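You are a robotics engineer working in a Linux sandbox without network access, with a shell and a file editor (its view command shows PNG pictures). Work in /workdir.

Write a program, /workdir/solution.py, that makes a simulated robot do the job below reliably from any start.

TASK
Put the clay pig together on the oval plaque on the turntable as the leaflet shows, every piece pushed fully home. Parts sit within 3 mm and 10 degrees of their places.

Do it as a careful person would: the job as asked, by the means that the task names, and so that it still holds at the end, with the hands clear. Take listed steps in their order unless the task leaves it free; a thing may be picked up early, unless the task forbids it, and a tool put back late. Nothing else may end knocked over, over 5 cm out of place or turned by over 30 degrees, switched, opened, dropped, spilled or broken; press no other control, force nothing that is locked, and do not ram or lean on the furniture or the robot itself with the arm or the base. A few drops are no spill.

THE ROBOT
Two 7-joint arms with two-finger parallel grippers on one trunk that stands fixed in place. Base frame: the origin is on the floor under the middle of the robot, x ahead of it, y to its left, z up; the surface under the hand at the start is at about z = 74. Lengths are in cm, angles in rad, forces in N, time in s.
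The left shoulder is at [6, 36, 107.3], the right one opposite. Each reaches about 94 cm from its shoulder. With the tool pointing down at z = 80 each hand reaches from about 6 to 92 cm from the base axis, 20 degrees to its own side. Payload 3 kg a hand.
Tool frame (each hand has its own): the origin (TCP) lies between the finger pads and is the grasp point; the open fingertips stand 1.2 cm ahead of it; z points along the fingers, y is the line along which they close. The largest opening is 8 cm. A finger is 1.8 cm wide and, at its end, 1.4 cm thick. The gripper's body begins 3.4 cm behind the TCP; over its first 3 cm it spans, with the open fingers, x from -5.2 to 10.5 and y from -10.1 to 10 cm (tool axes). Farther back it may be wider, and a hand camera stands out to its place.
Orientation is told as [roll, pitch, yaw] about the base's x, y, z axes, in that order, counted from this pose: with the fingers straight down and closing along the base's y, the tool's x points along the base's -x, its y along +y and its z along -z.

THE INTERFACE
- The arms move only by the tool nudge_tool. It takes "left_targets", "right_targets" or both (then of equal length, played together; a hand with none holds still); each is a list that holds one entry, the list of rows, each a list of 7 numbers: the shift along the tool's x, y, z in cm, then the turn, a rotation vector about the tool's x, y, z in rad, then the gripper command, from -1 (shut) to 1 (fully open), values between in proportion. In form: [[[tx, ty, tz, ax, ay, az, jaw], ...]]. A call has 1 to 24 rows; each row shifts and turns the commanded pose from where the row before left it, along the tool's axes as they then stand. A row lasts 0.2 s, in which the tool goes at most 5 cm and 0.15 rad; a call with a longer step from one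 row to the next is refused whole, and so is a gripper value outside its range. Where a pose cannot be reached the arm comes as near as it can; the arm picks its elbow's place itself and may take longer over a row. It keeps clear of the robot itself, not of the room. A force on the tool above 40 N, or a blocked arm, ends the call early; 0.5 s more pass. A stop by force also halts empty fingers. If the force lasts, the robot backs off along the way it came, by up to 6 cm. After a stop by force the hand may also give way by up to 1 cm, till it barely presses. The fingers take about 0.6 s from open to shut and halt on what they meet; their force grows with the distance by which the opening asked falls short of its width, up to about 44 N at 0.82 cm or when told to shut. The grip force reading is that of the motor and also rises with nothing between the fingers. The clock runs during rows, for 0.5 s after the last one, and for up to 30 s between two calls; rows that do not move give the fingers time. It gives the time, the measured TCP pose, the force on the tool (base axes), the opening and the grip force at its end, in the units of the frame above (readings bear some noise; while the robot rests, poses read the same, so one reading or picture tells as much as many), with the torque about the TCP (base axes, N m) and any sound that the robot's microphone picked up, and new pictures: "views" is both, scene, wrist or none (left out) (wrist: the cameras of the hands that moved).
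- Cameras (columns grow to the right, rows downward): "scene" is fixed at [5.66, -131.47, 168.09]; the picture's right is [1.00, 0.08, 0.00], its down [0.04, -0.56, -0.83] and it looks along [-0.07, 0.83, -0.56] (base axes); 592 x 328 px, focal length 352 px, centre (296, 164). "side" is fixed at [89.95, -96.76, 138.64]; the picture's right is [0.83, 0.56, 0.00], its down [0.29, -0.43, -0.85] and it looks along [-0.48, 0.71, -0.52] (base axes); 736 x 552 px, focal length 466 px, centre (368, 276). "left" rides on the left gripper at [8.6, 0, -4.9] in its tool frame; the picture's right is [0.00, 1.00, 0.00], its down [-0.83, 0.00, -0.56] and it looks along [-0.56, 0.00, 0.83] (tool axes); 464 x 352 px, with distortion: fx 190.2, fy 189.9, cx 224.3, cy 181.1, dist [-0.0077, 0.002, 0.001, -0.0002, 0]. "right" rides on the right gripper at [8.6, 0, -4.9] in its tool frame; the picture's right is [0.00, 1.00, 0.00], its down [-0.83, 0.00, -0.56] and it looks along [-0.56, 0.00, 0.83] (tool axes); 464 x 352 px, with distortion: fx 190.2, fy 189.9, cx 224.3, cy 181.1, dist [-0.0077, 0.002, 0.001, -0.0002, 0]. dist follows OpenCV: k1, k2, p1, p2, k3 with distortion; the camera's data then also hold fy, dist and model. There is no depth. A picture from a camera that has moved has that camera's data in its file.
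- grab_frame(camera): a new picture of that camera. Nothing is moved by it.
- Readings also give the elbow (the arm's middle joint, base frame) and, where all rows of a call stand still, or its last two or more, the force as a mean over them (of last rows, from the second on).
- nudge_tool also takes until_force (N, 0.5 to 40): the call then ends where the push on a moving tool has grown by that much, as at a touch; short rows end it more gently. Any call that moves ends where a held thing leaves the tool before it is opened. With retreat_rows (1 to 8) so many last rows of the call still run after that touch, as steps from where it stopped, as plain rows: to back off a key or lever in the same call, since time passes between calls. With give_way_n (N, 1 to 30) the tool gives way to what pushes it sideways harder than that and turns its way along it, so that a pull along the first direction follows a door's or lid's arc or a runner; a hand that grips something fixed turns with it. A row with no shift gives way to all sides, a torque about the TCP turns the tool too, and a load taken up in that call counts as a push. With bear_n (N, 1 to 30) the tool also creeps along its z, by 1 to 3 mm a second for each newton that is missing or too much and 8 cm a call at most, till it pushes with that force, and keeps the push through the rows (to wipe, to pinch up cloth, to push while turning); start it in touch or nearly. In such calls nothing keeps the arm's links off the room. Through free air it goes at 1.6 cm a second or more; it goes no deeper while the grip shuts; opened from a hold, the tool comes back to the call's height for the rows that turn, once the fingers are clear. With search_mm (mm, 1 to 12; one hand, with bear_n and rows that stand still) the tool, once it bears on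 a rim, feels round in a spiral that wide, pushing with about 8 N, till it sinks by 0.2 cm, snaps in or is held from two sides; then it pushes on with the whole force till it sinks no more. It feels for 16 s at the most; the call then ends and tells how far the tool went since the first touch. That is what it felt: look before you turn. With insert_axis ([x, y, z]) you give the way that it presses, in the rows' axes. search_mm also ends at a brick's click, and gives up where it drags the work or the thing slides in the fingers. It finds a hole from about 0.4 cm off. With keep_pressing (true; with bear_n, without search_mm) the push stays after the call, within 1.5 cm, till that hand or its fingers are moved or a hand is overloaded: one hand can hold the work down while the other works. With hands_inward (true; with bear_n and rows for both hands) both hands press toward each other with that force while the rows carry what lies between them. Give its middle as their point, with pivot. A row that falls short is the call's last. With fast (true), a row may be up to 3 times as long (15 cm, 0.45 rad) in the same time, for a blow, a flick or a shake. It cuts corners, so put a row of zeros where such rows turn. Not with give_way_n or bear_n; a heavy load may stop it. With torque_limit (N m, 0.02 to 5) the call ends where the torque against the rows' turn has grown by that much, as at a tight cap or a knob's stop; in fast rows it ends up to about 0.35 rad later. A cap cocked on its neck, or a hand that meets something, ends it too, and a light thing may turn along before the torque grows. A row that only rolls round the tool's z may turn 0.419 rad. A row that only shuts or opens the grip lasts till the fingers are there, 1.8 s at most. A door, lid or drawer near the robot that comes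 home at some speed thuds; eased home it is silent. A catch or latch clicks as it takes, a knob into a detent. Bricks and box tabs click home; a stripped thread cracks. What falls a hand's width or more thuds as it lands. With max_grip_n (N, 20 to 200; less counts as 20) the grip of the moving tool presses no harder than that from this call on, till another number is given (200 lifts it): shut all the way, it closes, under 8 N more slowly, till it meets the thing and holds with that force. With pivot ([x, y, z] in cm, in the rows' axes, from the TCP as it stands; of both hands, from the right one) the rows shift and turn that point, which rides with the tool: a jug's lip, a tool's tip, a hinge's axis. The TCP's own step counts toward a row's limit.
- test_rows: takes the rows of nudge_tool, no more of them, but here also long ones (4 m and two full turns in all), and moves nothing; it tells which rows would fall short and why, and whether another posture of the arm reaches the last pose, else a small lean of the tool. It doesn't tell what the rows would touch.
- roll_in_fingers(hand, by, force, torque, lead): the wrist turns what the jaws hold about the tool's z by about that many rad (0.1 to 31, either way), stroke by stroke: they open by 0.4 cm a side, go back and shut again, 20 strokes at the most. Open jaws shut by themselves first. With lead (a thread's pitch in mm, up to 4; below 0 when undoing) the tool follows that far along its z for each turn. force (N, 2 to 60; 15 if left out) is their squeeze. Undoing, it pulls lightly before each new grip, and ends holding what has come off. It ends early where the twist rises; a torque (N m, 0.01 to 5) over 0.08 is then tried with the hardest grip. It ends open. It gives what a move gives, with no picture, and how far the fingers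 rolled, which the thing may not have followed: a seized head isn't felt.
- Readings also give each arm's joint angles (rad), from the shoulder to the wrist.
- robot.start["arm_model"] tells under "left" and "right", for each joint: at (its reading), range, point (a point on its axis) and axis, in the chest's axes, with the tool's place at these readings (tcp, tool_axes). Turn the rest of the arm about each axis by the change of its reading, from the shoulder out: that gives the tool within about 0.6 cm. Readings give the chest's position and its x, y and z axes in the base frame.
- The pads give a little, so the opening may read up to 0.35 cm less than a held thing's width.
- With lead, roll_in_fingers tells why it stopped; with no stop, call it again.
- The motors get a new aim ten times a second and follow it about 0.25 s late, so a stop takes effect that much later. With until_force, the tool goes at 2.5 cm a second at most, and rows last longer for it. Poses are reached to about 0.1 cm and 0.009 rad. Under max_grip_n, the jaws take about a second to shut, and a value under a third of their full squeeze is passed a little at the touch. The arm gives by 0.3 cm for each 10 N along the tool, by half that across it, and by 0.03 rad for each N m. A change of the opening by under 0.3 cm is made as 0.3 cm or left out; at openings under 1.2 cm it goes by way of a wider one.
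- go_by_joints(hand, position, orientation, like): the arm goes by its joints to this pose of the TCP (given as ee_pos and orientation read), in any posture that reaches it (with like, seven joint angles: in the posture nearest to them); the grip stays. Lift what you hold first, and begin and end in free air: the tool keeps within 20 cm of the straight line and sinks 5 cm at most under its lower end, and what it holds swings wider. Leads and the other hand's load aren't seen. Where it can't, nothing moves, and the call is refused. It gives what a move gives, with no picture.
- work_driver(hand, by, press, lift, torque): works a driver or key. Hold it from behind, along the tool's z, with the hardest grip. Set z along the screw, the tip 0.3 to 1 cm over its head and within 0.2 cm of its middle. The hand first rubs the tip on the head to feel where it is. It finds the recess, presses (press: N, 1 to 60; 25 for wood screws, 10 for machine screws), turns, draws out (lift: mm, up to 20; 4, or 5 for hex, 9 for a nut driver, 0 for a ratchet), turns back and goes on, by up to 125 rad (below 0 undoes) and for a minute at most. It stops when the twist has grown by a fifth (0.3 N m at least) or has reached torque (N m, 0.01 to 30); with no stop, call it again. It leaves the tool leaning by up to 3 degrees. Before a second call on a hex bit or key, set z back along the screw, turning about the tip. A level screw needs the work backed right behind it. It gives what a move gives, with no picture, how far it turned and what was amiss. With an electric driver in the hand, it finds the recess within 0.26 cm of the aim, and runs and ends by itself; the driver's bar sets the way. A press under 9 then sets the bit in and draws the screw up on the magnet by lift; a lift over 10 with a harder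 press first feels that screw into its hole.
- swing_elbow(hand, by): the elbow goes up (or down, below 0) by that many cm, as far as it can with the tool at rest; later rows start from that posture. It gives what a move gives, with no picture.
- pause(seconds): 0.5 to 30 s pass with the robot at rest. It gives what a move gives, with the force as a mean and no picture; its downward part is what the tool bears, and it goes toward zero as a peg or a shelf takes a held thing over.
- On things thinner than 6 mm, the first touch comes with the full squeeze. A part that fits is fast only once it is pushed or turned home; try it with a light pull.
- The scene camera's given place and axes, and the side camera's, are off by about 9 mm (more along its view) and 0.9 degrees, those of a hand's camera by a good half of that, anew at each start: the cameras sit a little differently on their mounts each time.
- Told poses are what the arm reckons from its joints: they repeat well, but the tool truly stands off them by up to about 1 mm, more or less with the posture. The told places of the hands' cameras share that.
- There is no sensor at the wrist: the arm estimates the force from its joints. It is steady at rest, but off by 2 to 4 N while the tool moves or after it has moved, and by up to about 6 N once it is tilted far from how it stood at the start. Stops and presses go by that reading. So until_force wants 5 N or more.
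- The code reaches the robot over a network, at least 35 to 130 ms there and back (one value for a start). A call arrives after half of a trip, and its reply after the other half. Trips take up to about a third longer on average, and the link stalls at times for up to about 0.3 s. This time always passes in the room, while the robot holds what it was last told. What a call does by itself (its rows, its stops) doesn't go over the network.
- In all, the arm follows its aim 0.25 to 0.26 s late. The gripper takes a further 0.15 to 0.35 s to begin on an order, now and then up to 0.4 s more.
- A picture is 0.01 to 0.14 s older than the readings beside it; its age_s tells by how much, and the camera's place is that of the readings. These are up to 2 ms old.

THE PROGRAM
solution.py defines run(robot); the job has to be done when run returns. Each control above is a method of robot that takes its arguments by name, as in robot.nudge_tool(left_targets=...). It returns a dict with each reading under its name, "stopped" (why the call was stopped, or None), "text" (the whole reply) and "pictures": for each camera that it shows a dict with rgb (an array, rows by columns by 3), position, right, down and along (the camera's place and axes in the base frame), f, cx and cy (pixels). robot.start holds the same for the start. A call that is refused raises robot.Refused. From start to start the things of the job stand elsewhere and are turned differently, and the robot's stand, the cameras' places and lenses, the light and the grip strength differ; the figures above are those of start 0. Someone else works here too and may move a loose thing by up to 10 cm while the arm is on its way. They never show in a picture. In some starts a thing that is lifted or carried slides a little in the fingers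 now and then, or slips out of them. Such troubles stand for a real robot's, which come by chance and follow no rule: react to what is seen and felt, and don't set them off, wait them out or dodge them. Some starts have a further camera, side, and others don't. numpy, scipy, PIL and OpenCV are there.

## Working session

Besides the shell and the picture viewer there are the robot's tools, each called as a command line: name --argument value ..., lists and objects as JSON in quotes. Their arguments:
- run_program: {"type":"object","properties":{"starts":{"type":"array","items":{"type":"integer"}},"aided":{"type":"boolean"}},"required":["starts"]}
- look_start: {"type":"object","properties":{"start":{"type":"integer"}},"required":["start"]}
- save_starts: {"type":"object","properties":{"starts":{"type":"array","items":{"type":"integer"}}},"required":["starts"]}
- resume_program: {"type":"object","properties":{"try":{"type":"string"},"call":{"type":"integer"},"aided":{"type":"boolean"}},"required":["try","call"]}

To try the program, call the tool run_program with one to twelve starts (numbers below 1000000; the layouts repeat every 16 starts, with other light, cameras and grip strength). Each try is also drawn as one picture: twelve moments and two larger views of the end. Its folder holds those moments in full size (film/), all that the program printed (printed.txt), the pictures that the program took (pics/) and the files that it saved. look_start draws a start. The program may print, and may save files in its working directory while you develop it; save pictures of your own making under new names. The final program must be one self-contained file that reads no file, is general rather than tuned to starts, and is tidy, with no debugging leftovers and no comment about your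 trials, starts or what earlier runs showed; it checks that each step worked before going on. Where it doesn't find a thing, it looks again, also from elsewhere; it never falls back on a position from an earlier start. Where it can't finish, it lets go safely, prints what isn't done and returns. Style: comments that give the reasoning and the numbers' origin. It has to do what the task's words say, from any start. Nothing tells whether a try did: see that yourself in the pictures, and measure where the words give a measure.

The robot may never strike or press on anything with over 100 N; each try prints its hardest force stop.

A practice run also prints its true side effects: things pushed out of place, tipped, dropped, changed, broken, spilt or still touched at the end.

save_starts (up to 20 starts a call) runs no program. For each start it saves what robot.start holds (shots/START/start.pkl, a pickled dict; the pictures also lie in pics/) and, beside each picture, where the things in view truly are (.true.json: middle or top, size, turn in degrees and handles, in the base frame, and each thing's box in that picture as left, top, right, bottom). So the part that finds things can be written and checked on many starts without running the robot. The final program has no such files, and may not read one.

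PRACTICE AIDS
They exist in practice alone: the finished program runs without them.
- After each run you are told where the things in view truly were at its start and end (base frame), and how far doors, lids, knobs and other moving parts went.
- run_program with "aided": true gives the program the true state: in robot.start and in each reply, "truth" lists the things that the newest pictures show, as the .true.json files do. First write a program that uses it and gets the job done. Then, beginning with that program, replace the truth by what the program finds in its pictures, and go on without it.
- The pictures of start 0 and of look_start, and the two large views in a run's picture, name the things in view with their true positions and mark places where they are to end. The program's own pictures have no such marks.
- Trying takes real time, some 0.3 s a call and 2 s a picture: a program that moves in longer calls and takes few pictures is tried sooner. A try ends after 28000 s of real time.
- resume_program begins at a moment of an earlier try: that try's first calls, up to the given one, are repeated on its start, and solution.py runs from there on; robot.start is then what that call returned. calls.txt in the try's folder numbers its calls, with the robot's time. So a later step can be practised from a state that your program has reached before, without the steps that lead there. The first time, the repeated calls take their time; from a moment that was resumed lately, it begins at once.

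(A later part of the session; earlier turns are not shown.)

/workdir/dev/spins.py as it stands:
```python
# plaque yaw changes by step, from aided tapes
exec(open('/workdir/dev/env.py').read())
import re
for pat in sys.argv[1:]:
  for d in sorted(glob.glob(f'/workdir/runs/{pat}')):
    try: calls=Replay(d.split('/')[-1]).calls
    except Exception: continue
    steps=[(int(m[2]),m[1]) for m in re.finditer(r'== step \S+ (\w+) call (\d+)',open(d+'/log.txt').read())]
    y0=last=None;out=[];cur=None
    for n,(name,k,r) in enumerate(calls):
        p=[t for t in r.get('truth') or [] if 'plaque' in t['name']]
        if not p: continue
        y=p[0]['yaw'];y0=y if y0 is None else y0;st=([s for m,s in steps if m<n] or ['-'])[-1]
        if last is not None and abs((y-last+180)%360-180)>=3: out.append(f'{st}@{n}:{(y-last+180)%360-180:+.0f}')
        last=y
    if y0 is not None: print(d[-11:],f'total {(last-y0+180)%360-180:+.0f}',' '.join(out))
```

```bash
cd /workdir && export OPENBLAS_NUM_THREADS=1 && python3 dev/judge.py '025*' | cut -c1-330; python3 dev/spins.py '025*'; ./lg 025_start68 | sed -E 's/( mo:-)+/ mo-/g' | cut -c1-1300
```

```text
025_start64 body 1.0/0.3 t0 y0.0 | appl 0.8/0.8 t0 | trot 0.5/0.3 t0 y0.0 | trot 1.1/0.3 t0 y1.0 | arm 2.4/1.1 t8 | arm 1.8/0.3 t8 | coll 1.0/0.2 t0 | tail 1.3/0.1 t6 | head 1.1/0.1 t0 y0.0 | snou 1.6/0.5 t9 y0.0 | ear 2.3/-0.6 t8 y0.0 | ear 2.9/0.2 t8 y0.0 | hat 1.0/-0.3 t0
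025_start65 body 1.6/0.3 t0 y0.0 | appl 1.0/0.8 t0 | trot 0.5/0.3 t0 y-1.0 | trot 0.4/0.3 t0 y0.0 | arm 2.3/1.0 t6 | arm 1.8/0.3 t8 | coll 0.6/0.2 t0 | tail 1.8/0.9 t6 | head 0.4/0.1 t0 y-1.0 | snou 2.0/1.1 t9 y0.0 | ear 2.6/-0.1 t7 y-4.0 | ear 2.8/0.0 t8 y0.0 | hat 1.0/-0.3 t0
025_start68 body 0.3/0.3 t0 y0.0 | appl 1.9/0.8 t0 | trot 1.3/0.3 t0 y0.0 | trot 0.4/0.3 t0 y-1.0 | arm 2.1/0.3 t8 | arm 2.3/0.9 t8 | coll 0.2/0.2 t0 | tail 330.9/-40.6 t26 | head 374.9/-139.9 t0 y0.0 | snou 399.2/-122.9 t-70 y58.0 | ear 528.5/369.2 t-49 y-57.0 | ear 577.8/-450.4 t-49 y-57.0 | hat 566.7/-35.3 t0
025_start75 body 1.0/0.3 t0 y0.0 | appl 0.9/0.8 t0 | trot 0.4/0.3 t0 y0.0 | trot 0.4/0.3 t0 y2.0 | arm 2.3/0.9 t8 | arm 2.3/0.9 t8 | coll 1.0/0.2 t0 | tail 1.0/0.0 t6 | head 0.1/0.1 t0 y1.0 | snou 1.6/0.4 t9 y0.0 | ear 2.8/0.1 t8 y0.0 | ear 2.3/-0.6 t8 y0.0 | hat 1.0/-0.3 t0
025_start78 body 0.9/0.3 t0 y0.0 | appl 1.1/0.8 t0 | trot 0.6/0.3 t0 y0.0 | trot 1.2/0.3 t0 y-1.0 | arm 1.9/0.4 t6 | arm 2.1/0.6 t8 | coll 0.2/0.2 t0 | tail 1.3/0.1 t6 | head 0.2/0.1 t0 y-4.0 | snou 1.8/0.8 t9 y0.0 | ear 2.9/0.3 t8 y0.0 | ear 2.4/-0.4 t8 y0.0 | hat 1.0/-0.3 t0
025_start79 body 0.9/0.3 t0 y-1.0 | appl 0.8/0.8 t0 | trot 0.3/0.3 t0 y-1.0 | trot 1.0/0.3 t0 y-2.0 | arm 2.4/0.6 t8 | arm 2.0/0.6 t8 | coll 0.6/0.2 t0 | tail 1.4/0.5 t6 | head 1.4/0.1 t0 y-2.0 | snou 1.9/0.9 t9 y0.0 | ear 3.1/0.3 t8 y0.0 | ear 2.9/-0.2 t8 y0.0 | hat 1.4/-0.3 t0
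025_start64 total +5 ear@625:+4 ear@675:-5
025_start65 total +15 collar@362:+8
025_start68 total +0 body@60:+4 body@63:-3 arm@304:-3
025_start75 total +0 
025_start78 total +41 ear@533:+3 ear@539:+7 ear@542:-3 ear@557:+9 ear@560:-5 ear@572:+6 ear@575:-9 ear@587:+7 ear@590:-10 ear@605:-3 ear@611:+21 ear@614:-10 ear@689:+7 ear@710:+6 ear@713:-5 ear@734:+5
025_start79 total +12 arm@289:+3

body@0: parts @35 insp mo:l4.7 @49 se:c1.1 x65**** v781/12 ok [-1 0 0] 0d
apple@71: insp mo:l3.1 @85 se:c0.5 x123**** v667/2 ok [0 -1 1] 0d
trotter@111: insp insp mo:l5.6 mo:l5.1 @130 se:c0.8 x118**** v139/0 ok [0 1 0] 0d
trotter@157: PROV @164 mo:l6.1 @176 se:c1.3 x120**** v139/0 ok [1 0 0] 0d
arm@201: PROV @208 insp insp mo:r9.3 mo- @228 se:c0.8 way_2.3s_None way_2.5s_None way_2.6s_None way_2.5s_None x73***** v0/0 v42/0 ok [2 -1 0] 8d
arm@262: mo- make mo:r7.5 sh:r7.6 lay @278 insp mo:r7.6 @292 se:c0.5 x116***** v29/1 ok [-1 -1 0] 8d
collar@320: insp mo- make sh:- sh:- sh:l5.4 sh:l5.4 sh:- sh:l5.4 sl:0] push find @338 mo- make mo:l5.6 sh:l5.4 lay @351 push find @364 insp mo:l5.6 @377 se:c0.3 x108**** v668/2 ok [0 0 0] 0d
tail@399: insp <Step 8: the tail is not where it was seen> @407 sear parts @413 insp mo- make mo- sh:r3.2 layF @432 insp mo- make mo- sh:r3.7 <Step 8: the tail is not where it was seen> @442 sear parts @448 insp mo- make mo- sh:r3.7 lay @468 insp mo:r13.2 <Step 8: the tail is not where it was seen> @478 sear parts['tail'] @484 PLATE parts['tail'] @496 parts['tail'] @529 PLATE parts['tail'] @548 parts @591 insp mo:r13.2 <Step 8: the tail is not where it was seen> @600 sear parts['tail'] @606 PLATE parts['tail'] @625 parts['tail'] @665 PLATE parts['tail'] @683 parts['tail'] @724 PLATE parts['tail'] @743 parts['tail'] @782
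FINAL body | apple | trotter | trotter | arm [2 -1 0] 8d | arm [-1 -2 1] 8d | collar <END 7 1384.1 326.179120109>
```

```bash
cd /workdir; ls; wc -l src/*.py
```

```text
__pycache__
bak
build_final
build_x
dev
fakerun
lastlog
lg
log.txt
offlog
pics
runs
shots
solution.py
src
start0
tool_truth.py
v
   104 src/a_maths.py
    89 src/b_kin.py
    95 src/c_solid.py
   118 src/d_parts.py
   277 src/e_view.py
   187 src/f_room.py
   249 src/g_rig.py
   392 src/h_plan.py
    95 src/i_scene.py
   109 src/j_eyes.py
   328 src/k_find.py
   181 src/m_job.py
   454 src/n_work.py
    11 src/x_run.py
  2689 total
```

```bash
cd /workdir; cat src/m_job.py
```

```text
# ----------------------------------------------------------------------------------------------
# Knowing where things are
# ----------------------------------------------------------------------------------------------
ON_A_TOP = belief((2, 2, 0.01), (0.001, 0.001, 0.1))
LEAFLET_BELIEF = belief((2, 2, 0.2), (0.01, 0.02, 0.1))
ON_THE_PLATE = belief((0.5, 0.5, 0.002), (0.0005, 0.0005, 0.05))
LYING_MOVES = [(0, 0, 0, 0, 0, a * DEG) for a in (15, -15)]
ALL_ROUND = [(0, 0, 0, 0, 0, a * DEG) for a in range(30, 360, 30)]
LEANING = [(0, 0, 0.2, *(25 * DEG * about(2, a * DEG) @ EX)) for a in range(0, 360, 45)]    # on the board's edge, say


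def good_fit(part):
    """The share of its outline that lies on edges where a part really is; on the pale plate its lit side does not show."""
    return 0.45 if middle(part)[2] < PLATE_Z else 0.28


class Lookout:
    def __init__(self, rig):
        self.rig, self.eyes, self.room = rig, Eyes(rig), None
        self.surveyed = False

    def find_furniture(self):
        """Finds the large things in the first pictures; if these do not show them, in more from higher up."""
        rig, views = self.rig, self.eyes.first
        for _ in range(3):
            T, score = find_turntable(views)
            turntable = thing_at("turntable", T)
            (block, on_block), (leaflet, on_leaflet) = find_block(views, turntable), find_leaflet(views, turntable)
            if min(score, on_block, on_leaflet) > 0.25 * len(views):    # a picture that shows one whole gives 0.9
                block, leaflet = thing_at("block", block), thing_at("leaflet", leaflet)
                plaque = thing_at("plaque", find_plaque(views, turntable)[0])
                self.eyes.calibrate(views, [turntable, block, leaflet],
                                    [belief((2, 2, 0.03), 0.002), ON_A_TOP, LEAFLET_BELIEF], [], (6, 3, 1.5))
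                self.room = rig.room = Room(turntable, block, leaflet, plaque)
                return
            for hand in HANDS:
                rig.glide(hand, shifted(rig.aim[hand], 6 * EZ - 3 * EX))
                views.append(self.eyes.take(hand))
        raise Setback("the turntable, the block and the leaflet are not all to be seen")

    def floor_cells(self, reach=0):
        """Points just over the table where parts are laid out; with reach, also that much farther out and
        under the plate, where one may have rolled."""
        cells = grid(np.arange(TABLE_FRONT + 2, 24 + reach, 2.5), np.arange(-47.5 - reach, 48 + 1.5 * reach, 2.5), [0])
        cells[:, :2] += self.room.centre
        cells[:, 2] = self.room.floor(cells) + 0.7
        return cells[(self.room.beyond_plate(cells) > -1.5 - reach / 3) & (self.room.distance(cells) > 0)]

    def survey(self, again=False):
        """Pictures of the whole table, each hand taking its own side; again, from other places."""
        cells, views = self.floor_cells(7 * again), []
        for hand in HANDS:
            side = self.rig.arms[hand].side
            foci = grid([-11, 0, 13], side * np.array([3, 18, 34]), [BOARD_Z]) + np.r_[self.room.centre, 0]
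            foci += again * self.rig.dice.normal((2, 4 * side, 0), (4, 4, 0), foci.shape)
            self.rig.park(other(hand))
            self.eyes.study(hand, cells[side * (cells[:, 1] - self.room.centre[1]) > -1], views, [23], 12.3, foci=foci,
                            floor=PLATE_Z + 2)
        return views

    def take_stock(self):
        views = self.eyes.first + self.survey()
        self.settle_furniture(views)
        self.find_parts(views)
        self.surveyed = True

    def settle_furniture(self, views):
        room = self.room
        fixed = [belief((2, 2, 0.01), 0.001), ON_A_TOP]
        self.eyes.calibrate(views, [room.turntable, room.block], fixed, [room.leaflet], (10, 6, 3))
        room.plaque.T = find_plaque(views, room.turntable)[0]
        self.eyes.calibrate(views, [room.turntable, room.block, room.plaque], fixed + [ON_A_TOP], [room.leaflet],
                            (4, 2, 1.5))
        room.centre = room.turntable.T[:2, 3].copy()
        fit([room.leaflet], views, [room.turntable, room.plaque], [LEAFLET_BELIEF], (6, 3, 2))

    def missing(self):
        kinds = [kind for kind, _, _ in STEPS]
        for thing in self.room.built + self.room.loose + [load for load in self.rig.load.values() if load]:
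            kinds.remove(thing.kind)
        return kinds

    def find_parts(self, views, centre=None, radius=60, raised=False):
        """Adds those of the missing parts that the pictures show round the centre, on the table or, if
        raised, on the plate. A known part that they do not bear out may have been moved there by up to 10 cm,
        so it is looked for as well."""
        room = self.room
        centre = room.centre if centre is None else centre[:2]
        low = np.r_[np.maximum(centre - radius, room.centre + (TABLE_FRONT, TABLE_END)), (PLATE_Z if raised else TABLE_Z) - 0.2]
        high = np.r_[np.minimum(centre + radius, room.centre + (TABLE_BACK - 4, WALL_Y)), low[2] + 8]
        unsure = [part for part in room.loose if np.abs(middle(part)[:2] - centre).max() < radius + 10
                  and not raised and not self.borne_out(part, views)]
        room.loose = [part for part in room.loose if part not in unsure]
        found = recognise(room, views, self.missing(), low, high, room.loose)
        room.loose += found
        for part in sorted(unsure, key=lambda part: -np.linalg.norm(middle(part)[:2] - centre)):
            if part.kind in self.missing() and all(np.linalg.norm(middle(part) - middle(new)) > 1.5 for new in found):
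                room.loose.append(part)

    def nearer_hand(self, point):
        return min(HANDS, key=lambda hand: np.linalg.norm(self.rig.arms[hand].shoulder - point))

    def look(self, points, *how, **options):
        """Pictures of the points by the nearer hand or, if that one gets none, by the other."""
        views, first = [], self.nearer_hand(points.mean(0))
        for hand in (first, other(first)):
            if not views:
                self.rig.park(other(hand))
                self.eyes.study(hand, points, views, *how, **options)
        return views

    def search(self, centre, radius):
        """Looks for missing parts on the table round the centre."""
        cells = self.floor_cells(7)
        cells = cells[np.linalg.norm((cells - centre)[:, :2], axis=1) < radius]
        views = self.look(cells, [16 + radius / 2], 13, most=4, floor=PLATE_Z) if len(cells) else []
        if len(views) > 1:
            self.find_parts(views, centre, radius + 3)

    def search_plate(self):
        """Looks for missing parts on the plate and the plaque, from all round the pig."""
        room = self.room
        cells = place(room.turntable.T, lathe([(0, radius) for radius in (4.5, 7, 9.5, 12)], sides=16))
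        cells[:, 2] = room.floor(cells) + 0.7
        foci = place(room.turntable.T, lathe([(1, 5)], sides=4))
        views = self.look(cells, [20, 26], 13, normals=EZ, foci=foci, most=5, floor=PLATE_Z + 4)
        fit([room.plaque], views, room.furniture(), [ON_THE_PLATE], (8, 4, 2), riders=room.built)
        self.find_parts(views, room.turntable.T[:3, 3], PLATE_RADIUS + 1, raised=True)

    def beside(self, part):
        return [thing for thing in self.room.furniture() + self.room.things() if thing is not part]

    def match(self, part, views, moves=LYING_MOVES):
        """Fits a loose part to pictures. The ways in which it usually lies have a start on the others."""
        usual = lies_as_usual(part)
        share, count = refit(part, views, self.beside(part), resting_belief(usual), moves)
        return share - 0.06 * (not usual), count

    def borne_out(self, part, views):
        T, share = part.T, self.match(part, views, ())[0]
        part.T = T
        return share > good_fit(part)

    def confirm(self, part, views):
        """A part that is not there any more is struck off, if enough of it should be in sight to tell."""
        share, count = self.match(part, views)
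        if share < good_fit(part) and count * good_fit(part) > 11:
            self.room.loose.remove(part)
            raise Setback(f"the {part.kind} is not where it was seen", middle(part))

    def reconsider(self, part, views):
        """Tries all the ways in which the part may lie there, and keeps the one that fits best."""
        room, centre = self.room, middle(part)
        room.loose.remove(part)
        rivals = [part] + recognise(room, views, [part.kind], centre - (4, 4, 3), centre + 4, list(room.loose))
        rivals += [thing_at(part.kind, shifted(T, np.r_[centre[:2], room.floor(centre)])) for T in rests(part.kind)]
        # An ear's outline is nearly a triangle and a tail's nearly a bar, so each is tried all the way round.
        fits = [(self.match(rival, views, ALL_ROUND)[0], rival.T) for rival in rivals]
        for rival in rivals * 2 if max(share for share, _ in fits) < 0.6 else ():
            share, _ = refit(rival, views, self.beside(rival), resting_belief(False), LEANING)
            fits.append((share - 0.06, rival.T))
        part.T = max(fits, key=lambda result: result[0])[1]
        room.loose.append(part)

    def inspect(self, part):
        """A close look at a loose part from two sides, or from more if it does not look as expected."""
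        centre, views = middle(part), []
        hand, points = self.nearer_hand(centre), place(part.T, part.solids[0].points[::29])
        distances = np.array([12, 16]) + 1.5 * part.solids[0].radius
        self.rig.park(other(hand))
        self.eyes.study(hand, points, views, distances, 14.5, [part], most=2)
        if self.match(part, views)[0] < 0.66:
            self.eyes.study(hand, points, views, distances, 17, [part], most=2)
            self.reconsider(part, views)
        for _ in range(2 * (part.kind in MARKED)):
            if not read_tokens(part, views, self.beside(part)):
                points, normals = tokens(part)
                self.eyes.study(hand, points, views, distances, 8, [part], normals, centre[None], 1, pitches=LOW_PITCHES)
        self.confirm(part, views)
```

```bash
cd /workdir; cat src/n_work.py src/x_run.py
```

```text
# ----------------------------------------------------------------------------------------------
# Handling the parts
# ----------------------------------------------------------------------------------------------
TOUCH = 8                   # N: twice what the force reading may be off while the tool moves
STEADY_MOUNTS = belief(0.08, 0.003)     # what is left after calibration: the arms' own 1 mm
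SLIDES = [(x, 0, z, 0, a * DEG, 0) for x, z, a in ((0, 0.5, 0), (0.5, 0, 0), (-0.5, 0, 0), (0, -0.5, 0),
                                                   (0, 0, 20), (0, 0, -20))]
HOME = 0.06                 # a part that stands off its seat by less needs no further push
NEARLY_HOME = 0.25          # one that gets no further counts as in if it stands off by less
SAG = 7 * DEG               # of a part whose dowel sits sideways in its hole, which is 0.6 mm wider
# Of the 10 degrees that a part may be off, the snout's sag takes 9, which leaves 4 across it.
ROLL_LIMITS = {"snout": 3 * DEG, "trotter": 8 * DEG}
PIG_FIT = 0.3               # of the pig's outline, half finds its edges at the right place, and a fifth 1 cm off it
TRIES = 30                  # moves and looks that one step may take


def roll_of(T):
    return np.arctan2(T[1, 0] - T[0, 1], T[0, 0] + T[1, 1])


def turned_like(goal, part):
    """The goal, turned about its axis as near to the part's pose as the part's symmetry allows."""
    roll, turns = roll_of(inverse(goal) @ part.T), KINDS[part.kind].turns
    return goal @ pose(about(2, np.round(roll * turns / (2 * np.pi)) * 2 * np.pi / turns if turns else roll))


def is_upright(goal):
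    return goal[2, 2] > 0.98


def is_askew(goal, off):
    """Whether a dowel is off its hole's direction, or rolled, by more than the pictures may be wrong."""
    return not is_upright(goal) and turn_between(off, np.eye(4)) > 2.5 * DEG


class Job(Lookout):
    def __init__(self, rig):
        super().__init__(rig)
        self.seated = {}            # the part on each finished step's seat
        self.inspected = []         # the loose parts that have been looked at closely
        self.lost_near = None       # where a part has to be looked for
        self.hunts = 0              # searches since a part was last found
        self.proofs = []            # the step whose part is still to be looked at closely, once for each try
        self.tries = collections.Counter()
        self.pig_moved = False
        self.regrip = False         # the held part has to be put down and taken anew
        self.slid = None            # the kind of part for which the turntable has been slid aside, till it is fetched

    def host(self, index):
        return next(thing for thing in [self.room.plaque] + self.room.built if thing.kind == STEPS[index][1])

    def goal(self, index):
        return self.host(index).T @ STEPS[index][2]

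    def holder(self):
        return next((hand for hand in HANDS if self.rig.load[hand]), None)

    def held(self, hand):
        """The hand's load where it now is."""
        load = self.rig.load[hand]
        return thing_at(load.kind, self.rig.tool(hand) @ load.T)

    def loads(self):
        return [self.held(hand) for hand in HANDS if self.rig.load[hand]]

    # Picking up and putting down

    def fetch(self, plan):
        """Picks a loose part up, and finds how it lies in the fingers."""
        rig, hand, part, reach = self.rig, plan.hand, plan.part, plan.pick
        rig.park(other(hand))
        rig.jaws(hand, reach.opening)
        rig.approach(hand, reach)
        grip, seen = inverse(part.T) @ reach.T, part.T
        self.confirm(part, [self.eyes.take(hand)])
        if np.linalg.norm(middle(part) - place(seen, part.solids[0].middle)) > 0.3:
            self.inspected = [thing for thing in self.inspected if thing is not part]
            raise Setback(f"the {part.kind} has moved a little")
        part.T = seen
        landed = rig.glide(hand, reach.T, pace=1, until_force=TOUCH)
        if landed:
            rig.jaws(hand, 0)
        self.room.loose.remove(part)
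        if not landed or abs(rig.gap(hand) + 0.1 - plan.width) > 0.4:
            rig.jaws(hand, reach.opening)
            rig.glide(hand, reach.entry)
            raise Setback(f"the grip on the {part.kind} failed", middle(part))
        # The fingers draw it to the middle between them, but leave it where it was along them.
        rig.load[hand] = thing_at(part.kind, inverse(rig.tool(hand)) @ part.T)
        rig.load[hand].T[1, 3] = inverse(grip)[1, 3]
        rig.glide(hand, reach.entry, pace=1.5)
        self.slid = None if self.slid == part.kind else self.slid
        self.gauge_load(hand, [self.eyes.take(hand)], 0.1)

    def still_holds(self, hand):
        if self.rig.gap(hand) < 0.5:
            part, self.rig.load[hand] = self.held(hand), None
            raise Setback(f"the {part.kind} slipped out", middle(part))

    def gauge_load(self, hand, views, doubt):
        """Finds how the part lies in the fingers. Doubt scales how far it may be off from what is known;
        it is free to be far off only where that explains the pictures clearly better: then it has slid."""
        self.still_holds(hand)
        rig, part, slid = self.rig, self.held(hand), self.held(hand)
        axes, others = rig.tool(hand)[:3, :3], self.beside(part)
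        share, _ = refit(part, views, others, belief((0.06, 0.03, 0.06), (0.015, 0.02, 0.03), axes) / doubt ** 2)
        if share < 0.65 and refit(slid, views, others, belief((0.15, 0.03, 0.15), (0.03, 0.1, 0.06), axes),
                                  SLIDES @ np.kron(np.eye(2), axes).T)[0] > max(share + 0.15, 0.55):
            part = slid
        if doubt >= 1 and KINDS[part.kind].turns:
            rolls = np.outer([12 * DEG, -12 * DEG], np.r_[0, 0, 0, part.T[:3, 2]])
            refit(part, views, others, belief(0.03, (0.01, 0.01, 0.05), part.T[:3, :3]), rolls, good=1)
        if part.kind in MARKED and (doubt >= 1 or part.kind == "snout"):
            read_tokens(part, views, others)
        rig.load[hand].T = inverse(rig.tool(hand)) @ part.T

    def release(self, hand, away):
        """Opens the fingers, wider where there is room, and draws the hand back to that pose."""
        rig = self.rig
        room = self.room.clearance(blend(rig.tool(hand), away, np.linspace(0, 1, 5)), rig.gap(hand) + 2 * LET_GO)
        rig.jaws(hand, rig.gap(hand) + LET_GO * (2 if room.min() > 0.3 else 1))
        rig.load[hand], self.regrip = None, False
        rig.glide(hand, away, pace=1.5)

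    def lay_down(self, hand, reach=None):
        """Puts the held part down on a free spot."""
        rig, room, load = self.rig, self.room, self.rig.load[hand]
        if not reach:
            rot = tippings(load.kind, pose(TOOL_DOWN)[None], load.T[None], rig.gap(hand) + LET_GO)[0][0]
            reach = (find_rest(rig, hand, self.held(hand), load.T, rot, rig.gap(hand) + LET_GO)
                     or find_rest(rig, hand, self.held(hand), load.T, TOOL_DOWN, rig.gap(hand) + LET_GO))
        if not reach:
            raise Setback(f"there is no place for the {load.kind}")
        rig.approach(hand, reach)
        self.gauge_load(hand, [self.eyes.take(hand)], 0.1)
        part = self.held(hand)
        lowest = min(place(part.T, skin(part))[:, 2].min(), place(rig.tool(hand), gripper_skin(reach.opening))[:, 2].min())
        rig.glide(hand, shifted(rig.aim[hand], (room.floor(middle(part)) - lowest) * EZ), pace=1, until_force=TOUCH)
        part = self.held(hand)
        self.release(hand, reach.entry)
        if unhandiness(part.kind, part.T[:3, :3]) < TIPS_OVER:
            room.loose.append(settled(room, part.kind, part.T))
        else:
            self.search(middle(part), 4)

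    def shift(self, plan):
        self.fetch(plan)
        self.lay_down(plan.hand, plan.seat)

    # Seating

    def gauge_seat(self, views, index):
        """Where the seat is. The plaque lies loose on a plate that spins, so it is fitted anew each time,
        with all that is on it; then body or head by itself, which has 3 degrees of play on the rod."""
        room, host, others = self.room, self.host(index), self.room.furniture() + self.loads()
        found, count = fit([room.plaque], views, others, [ON_THE_PLATE], (8, 4, 2), STEADY_MOUNTS, room.built)[0]
        # Plaque, body and head fit nearly as well when turned; the apple and the rod stand out by colour.
        marks = [Thing("rod", room.plaque.solids[1:2], room.plaque.T)] if not room.built else room.built[1:2]
        votes = [colour_votes(thing, views, others + [t for t in room.things() if t is not thing], room.meets_table)
                 for thing in marks]
        if found < 0.8 * PIG_FIT * (count - 50) or any(no > max(1.5 * yes, 40) for yes, no in votes):
            self.pig_moved = True
            raise Setback("the pig is not where it was")
        if host is room.plaque:
            return self.goal(index)
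        seen = thing_at(host.kind, host.T)
        fit([seen], views, others + [thing for thing in room.things() if thing is not host],
            [belief(0.05, (0.01, 0.01, 0.03))], (3, 1.5))
        host.T = host.T @ pose(about(2, roll_of(inverse(host.T) @ seen.T)))
        return seen.T @ STEPS[index][2]

    def gauge(self, hand, index, watchers, doubt=0.4):
        """The cameras measure the held part against its seat. Returns the seat, turned as the part is
        where that makes no difference, and the part's pose in its frame."""
        self.still_holds(hand)
        views = [self.eyes.take(watcher) for watcher in watchers]
        goal = self.gauge_seat(views, index)
        self.gauge_load(hand, views, doubt)
        goal = turned_like(goal, self.held(hand))
        return goal, inverse(goal) @ self.held(hand).T

    def line_up(self, hand, index, watchers, goal, off, target):
        """Brings the held part to the target pose, in its seat's frame. The arm stops up to 1 mm off its
        aim, so the aim moves by what is missing; of the last 2 mm only by most, as the joints stick and slip."""
        rig = self.rig
        for _ in range(4):
            share = 0.7 if np.linalg.norm((off - target)[:3, 3]) < 0.2 else 1
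            rig.glide(hand, goal @ blend(off, target, [share])[0] @ inverse(goal @ off) @ rig.aim[hand], pace=0.6,
                      until_force=TOUCH)
            goal, off = self.gauge(hand, index, watchers)
            if np.linalg.norm((off - target)[:2, 3]) < 0.085 and turn_between(off, target) < 3 * DEG:
                break
        return goal, off

    def slide_on(self, hand, index, watchers, goal, off, height):
        """Moves the held part along its seat's axis to that height, and measures again. Where the plate has
        spun under the push, the part turns after it, about the piece of its dowel that is in the hole."""
        rig, aim = self.rig, self.rig.aim[hand]
        if is_askew(goal, off):
            pivot = place(goal @ off, -(DOWEL + off[2, 3]) / 2 * EZ)
            aim = pose(goal[:3, :3] @ (goal @ off)[:3, :3].T, pivot) @ shifted(aim, -pivot)
        rig.glide(hand, shifted(aim, (height - off[2, 3]) * goal[:3, 2]), pace=0.5, until_force=TOUCH)
        return self.gauge(hand, index, watchers)

    def push_home(self, hand, index, watchers, goal, off):
        """Pushes till the part is home or gets no further. From the side, the pig gives way to less force
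        than the arm can feel, so there it goes by short steps and only the pictures tell."""
        stride = 10 if is_upright(goal) else 0.45
        height = KINDS[STEPS[index][0]].stroke - min(stride, 0.7)
        for _ in range(6):
            before = off[2, 3]
            goal, off = self.slide_on(hand, index, watchers, goal, off, height)
            if off[2, 3] < HOME or before - off[2, 3] < min(0.35 * (before - height), 0.5):
                break
            height = max(off[2, 3] - stride, -HOME / 2)
        for _ in range(2):
            if off[2, 3] < NEARLY_HOME and is_askew(goal, off):
                goal, off = self.slide_on(hand, index, watchers, goal, off, min(off[2, 3], 0))
        return goal, off

    def seat(self, hand, index, reach):
        """Puts the held part on its seat while the other hand looks on from the side."""
        rig, kind, views = self.rig, STEPS[index][0], []
        stroke = KINDS[kind].stroke
        rig.approach(hand, reach)
        self.still_holds(hand)
        points = place(self.goal(index), lathe([(0.3, 0.6), (stroke + 0.3, 0.6), (stroke + 1.5, 0.8)], sides=4))
        self.eyes.study(other(hand), points, views, np.array([19, 23, 28]) + stroke / 3, 18, most=1,
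                        pitches=LOW_PITCHES, busy=reach.run[:-1])
        watchers = [hand] + [other(hand)] * len(views)
        goal, off = self.gauge(hand, index, watchers, 1)
        if turn_between(off, np.eye(4)) > 12 * DEG or np.linalg.norm(off[:2, 3]) > 0.8:
            raise Setback(f"the {kind} has shifted in the fingers")
        # A miss is most likely along the sight of the hand's own camera, so further tries begin that way.
        # They also lean by 1.5 degrees, which frees a part that binds on the rod.
        sight = unit((place(inverse(goal) @ rig.tool(hand), self.eyes.mounts[hand][:3, 3]) - off[:3, 3]) * (1, 1, 0))
        for aside in (0 * sight, 0 * sight, sight, -sight, np.cross(EZ, sight), np.cross(sight, EZ)):
            target = pose(turn(1.5 * DEG * np.cross(EZ, aside)), 0.17 * aside + (stroke + 0.4) * EZ)
            goal, off = self.push_home(hand, index, watchers, *self.line_up(hand, index, watchers, goal, off, target))
            if off[2, 3] < NEARLY_HOME and np.linalg.norm(off[:2, 3]) < 0.5:
                return self.let_go(hand, index, watchers)
            goal, off = self.slide_on(hand, index, watchers, goal, off, stroke + 0.8)
        self.regrip = True
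        raise Setback(f"the {kind} does not go home")

    def let_go(self, hand, index, watchers):
        rig, goal = self.rig, turned_like(self.goal(index), self.held(hand))
        part, pivot = thing_at(STEPS[index][0], goal), place(goal, -DOWEL / 2 * EZ)
        if not is_upright(goal):
            # A dowel that is let go against its hole's side rolls down it, so it is laid on the bottom first.
            # It also gets the 1 mm that the pictures may miss; not an ear, where that would spin the plate.
            by = 0.13 * EZ if part.kind == "ear" else 0.07 * EZ + 0.09 * goal[:3, 2]
            rig.glide(hand, shifted(rig.aim[hand], -by), until_force=TOUCH)
            part.T = pose(turn(SAG * unit(np.cross(EZ, goal[:3, 2]))), pivot) @ shifted(goal, -pivot)
        self.release(hand, shifted(rig.aim[hand], (KINDS[part.kind].stroke + STAND_OFF) * goal[:3, 2]))
        self.seated[index] = part
        self.room.built.append(part)
        views = [self.eyes.take(watcher) for watcher in watchers]
        self.proofs = [index] * 6 * (part.kind in MARKED)
        rig.park(other(hand))
        self.check(index, views)

    def check(self, index, views):
        """Makes sure that a part has stayed on its seat; if need be by looks at where it hides the hole."""
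        room, part, goal = self.room, self.seated[index], self.goal(index)
        for distances in ((), (14, 18), (18, 23)):
            if distances:
                more = self.look(place(goal, [0.3 * EZ]), distances, 14, [part], goal[None, :3, 2], most=1, pitches=LOW_PITCHES)
                fit([room.plaque], more, room.furniture(), [ON_THE_PLATE], (4, 2), riders=room.built)
                views = views + more
            yes, no = colour_votes(part, views, self.beside(part), room.meets_table)
            if yes > max(10, 2.5 * no):
                return
        if no > max(yes, 12):
            room.built.remove(self.seated.pop(index))
            raise Setback(f"the {part.kind} is not on its seat", middle(part))

    def prove(self, index):
        """A part rolls a little as it is let go and sags. So a snout or trotter gets a close look from the
        front, and is turned on its seat if its marks are off."""
        rig, part = self.rig, self.seated[index]
        points, normals = tokens(thing_at(part.kind, self.goal(index)))
        views = self.look(points[:1], (12, 15), 19, [part], normals[:1], most=1 + (part.kind == "snout"), pitches=LOW_PITCHES)
        goal = self.gauge_seat(views, index)
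        (read_nostrils if part.kind == "snout" else read_cleft)(part, views, self.beside(part))
        roll = roll_of(inverse(part.T) @ turned_like(goal, part))
        plans = (plan_twist(rig, part, share * roll) for share in (1, 0.5, 0.25))
        plan = next(filter(None, plans), None) if abs(roll) > ROLL_LIMITS[part.kind] else None
        if not plan:
            return self.proofs.clear()
        hand = plan.hand
        rig.park(other(hand))
        rig.jaws(hand, plan.pick.opening)
        rig.approach(hand, plan.pick)
        if rig.glide(hand, plan.pick.T, pace=1, until_force=TOUCH):
            rig.jaws(hand, 0)
            rig.glide(hand, plan.seat.T, shifted(plan.seat.T, -HOME * part.T[:3, 2]), until_force=TOUCH)
            part.T = plan.seat.T @ inverse(plan.pick.T) @ part.T
        self.release(hand, shifted(rig.aim[hand], (DOWEL + STAND_OFF) * part.T[:3, 2]))
        self.check(index, [self.eyes.take(hand)])

    # The turntable

    def view_pig(self, hand):
        views, points = [], place(self.room.plaque.T, lathe([(2, 7), (9, 3.5)], sides=6))
        self.eyes.study(hand, points, views, self.rig.dice.uniform(22, 26) + np.array([0, 6]), 14, most=3)
        return views

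    def locate_pig(self, views):
        """Fits the turntable, and on it the pig, which may have spun and slid. Returns the share of its
        outline that then lies on edges."""
        room, others = self.room, self.room.furniture() + self.loads()
        pig, stood = [room.plaque] + room.built, room.turntable.T[:3, 3]
        fit([room.turntable], views, [room.leaflet] + pig, [belief((2, 2, 0.01), 0.001)], (12, 6, 3))
        carry(pig, shifted(room.plaque.T, room.turntable.T[:3, 3] - stood))
        if len(pig) > 2:        # the apple's bearing from the plate's middle tells the spin, roughly
            pig.insert(0, pig.pop(2))
            at = find_apple(views, room.turntable)
            (x0, y0), (x1, y1) = np.array([pig[0].T[:2, 3], at[:2]]) - room.turntable.T[:2, 3]
            carry(pig, pose(about(2, np.arctan2(y1, x1) - np.arctan2(y0, x0)) @ pig[0].T[:3, :3], at))
        else:
            carry(pig, find_plaque(views, room.turntable)[0])
        for angles in ((8, -8, 16, -16, 24, -24), (4, -4)):
            share, _ = refit(pig[0], views, others, ON_THE_PLATE, np.outer(angles, np.r_[0, 0, 0, EZ * DEG]), 0.55, pig[1:])
        return share

    def find_pig(self, hand):
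        self.pig_moved = self.locate_pig(self.view_pig(hand)) < PIG_FIT

    def push_turntable(self, by):
        rig, room = self.rig, self.room
        hand, reach = plan_push(rig, by) or (None, None)
        if not reach:
            raise Setback("the turntable cannot be pushed")
        rig.park(other(hand))
        rig.jaws(hand, PUSH_OPENING)
        rig.approach(hand, reach)
        if rig.glide(hand, reach.T, pace=1, until_force=TOUCH):
            rig.glide(hand, shifted(reach.T, by + PUSH_PLAY * unit(by)), pace=0.4)
            room.slide_turntable(max((rig.tool(hand) - reach.T)[:3, 3] @ unit(by) - PUSH_PLAY, 0) * unit(by))
        back = shifted(rig.aim[hand], -PUSH_PLAY * unit(by))
        rig.glide(hand, back, shifted(back, 4 * EZ))
        self.pig_moved = True
        self.find_pig(hand)

    def make_room(self, index, parts):
        """None of the parts can go to the goal with one grip: moves one of them, or what is in the way."""
        rig, room = self.rig, self.room
        plan = next(filter(None, (plan_shift(rig, part, self.goal(index)) for part in parts)), None)
        if not plan:
            loose, room.loose = room.loose, parts[:1]
            hemmed_in, room.loose = plan_shift(rig, parts[0]), loose
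            if not hemmed_in:
                by = plan_slide(rig, parts[0])
                if by is None:          # most likely it does not lie as it was thought to
                    room.loose.remove(parts[0])
                    raise Setback(f"the {parts[0].kind} cannot be got at", middle(parts[0]))
                self.slid = parts[0].kind
                return self.push_turntable(by)
            near = sorted(loose, key=lambda thing: np.linalg.norm(middle(thing) - middle(parts[0])))[1:4]
            plan = next(filter(None, (plan_shift(rig, thing) for thing in near)), None)
            if not plan:
                raise Setback(f"the {parts[0].kind} is hemmed in")
        self.shift(plan)

    # The whole job

    def advance(self, index):
        """Does the next thing that the step needs; after the last step, index is None."""
        rig, room, hand = self.rig, self.room, self.holder()
        if not self.surveyed:
            return self.take_stock()
        if self.pig_moved:
            return self.find_pig(other(hand) if hand else HANDS[0])
        if self.lost_near is not None:
            near, self.lost_near = self.lost_near, None
            return self.search(near, 11)
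        if self.proofs and self.proofs[0] in self.seated:
            return self.prove(self.proofs.pop())
        if hand:
            wanted = index is not None and rig.load[hand].kind == STEPS[index][0] and not self.regrip
            reach = wanted and plan_seat(rig, hand, self.goal(index))
            return self.seat(hand, index, reach) if reach else self.lay_down(hand)
        if not self.slid and np.linalg.norm(room.way_back()) > 2 and plan_push(rig, room.way_back()):
            return self.push_turntable(room.way_back())
        if index is None:
            return self.look_over()
        parts = [part for part in room.loose if part.kind == STEPS[index][0]]
        if not parts:
            return self.hunt()
        for part in parts:
            if part not in self.inspected:
                self.inspect(part)
                self.inspected.append(part)
        self.hunts = 0
        plans = filter(None, (plan_move(rig, part, self.goal(index)) for part in parts))
        plan = min(plans, key=lambda plan: plan.cost, default=None)
        if not plan:
            return self.make_room(index, parts)
        better = plan.cost > AWKWARD and self.tries[index] < 4 and plan_shift(rig, plan.part, self.goal(index))
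        return self.shift(better) if better and max(better.cost, better.seat.onward + 1) < plan.cost else self.fetch(plan)

    def hunt(self):
        """Looks for a part that has got lost, on the plate and on the table by turns. True once that is hopeless."""
        self.hunts += 1
        if self.hunts > 6:
            return True
        return self.search_plate() if self.hunts % 2 else self.find_parts(self.survey(again=True))

    def look_over(self):
        """A last look at the whole pig from both sides. True if all is in its place."""
        views = []
        for hand in HANDS:
            self.rig.park(other(hand))
            views += self.view_pig(hand)
        fit([self.room.plaque], views, self.room.furniture(), [ON_THE_PLATE], (8, 4, 2), riders=self.room.built)
        for index, part in list(self.seated.items()):
            yes, no = colour_votes(part, views, self.beside(part), self.room.meets_table)
            if no > max(yes, 12):
                self.check(index, views)
        return True

    def undone(self):
        return [index for index in range(len(STEPS)) if index not in self.seated]

    def work(self):
        self.find_furniture()
        tries = self.tries
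        while True:
            index = min(self.undone(), default=None)
            tries[index] += 1
            if tries[index] > TRIES:
                return
            self.rig.daring = 0.1 * (tries[index] > 6)
            if tries[index] % 12 == 0:      # something has been taken for what it is not: begin afresh
                self.room.loose.clear()
            try:
                if self.advance(index) is True:
                    return
            except Setback as setback:
                print(f"Step {len(self.seated) + 1}: {setback}.")
                self.lost_near = setback.near if setback.near is not None else self.lost_near

    def finish(self):
        """Puts down what is still held and takes the hands clear."""
        for _ in range(3 if self.room else 0):
            with contextlib.suppress(Setback):
                if self.holder():
                    self.lay_down(self.holder())
                for hand in HANDS:
                    self.rig.park(hand)
                return



def run(robot):
    job = Job(Rig(robot))
    try:
        job.work()
    except Setback as setback:
        print(f"Cannot begin: {setback}.")
    finally:
        job.finish()
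        undone = [STEPS[index][0] for index in job.undone()]
        print("Not on the pig: " + ", ".join(undone) + "." if undone else "The pig is together.")
```

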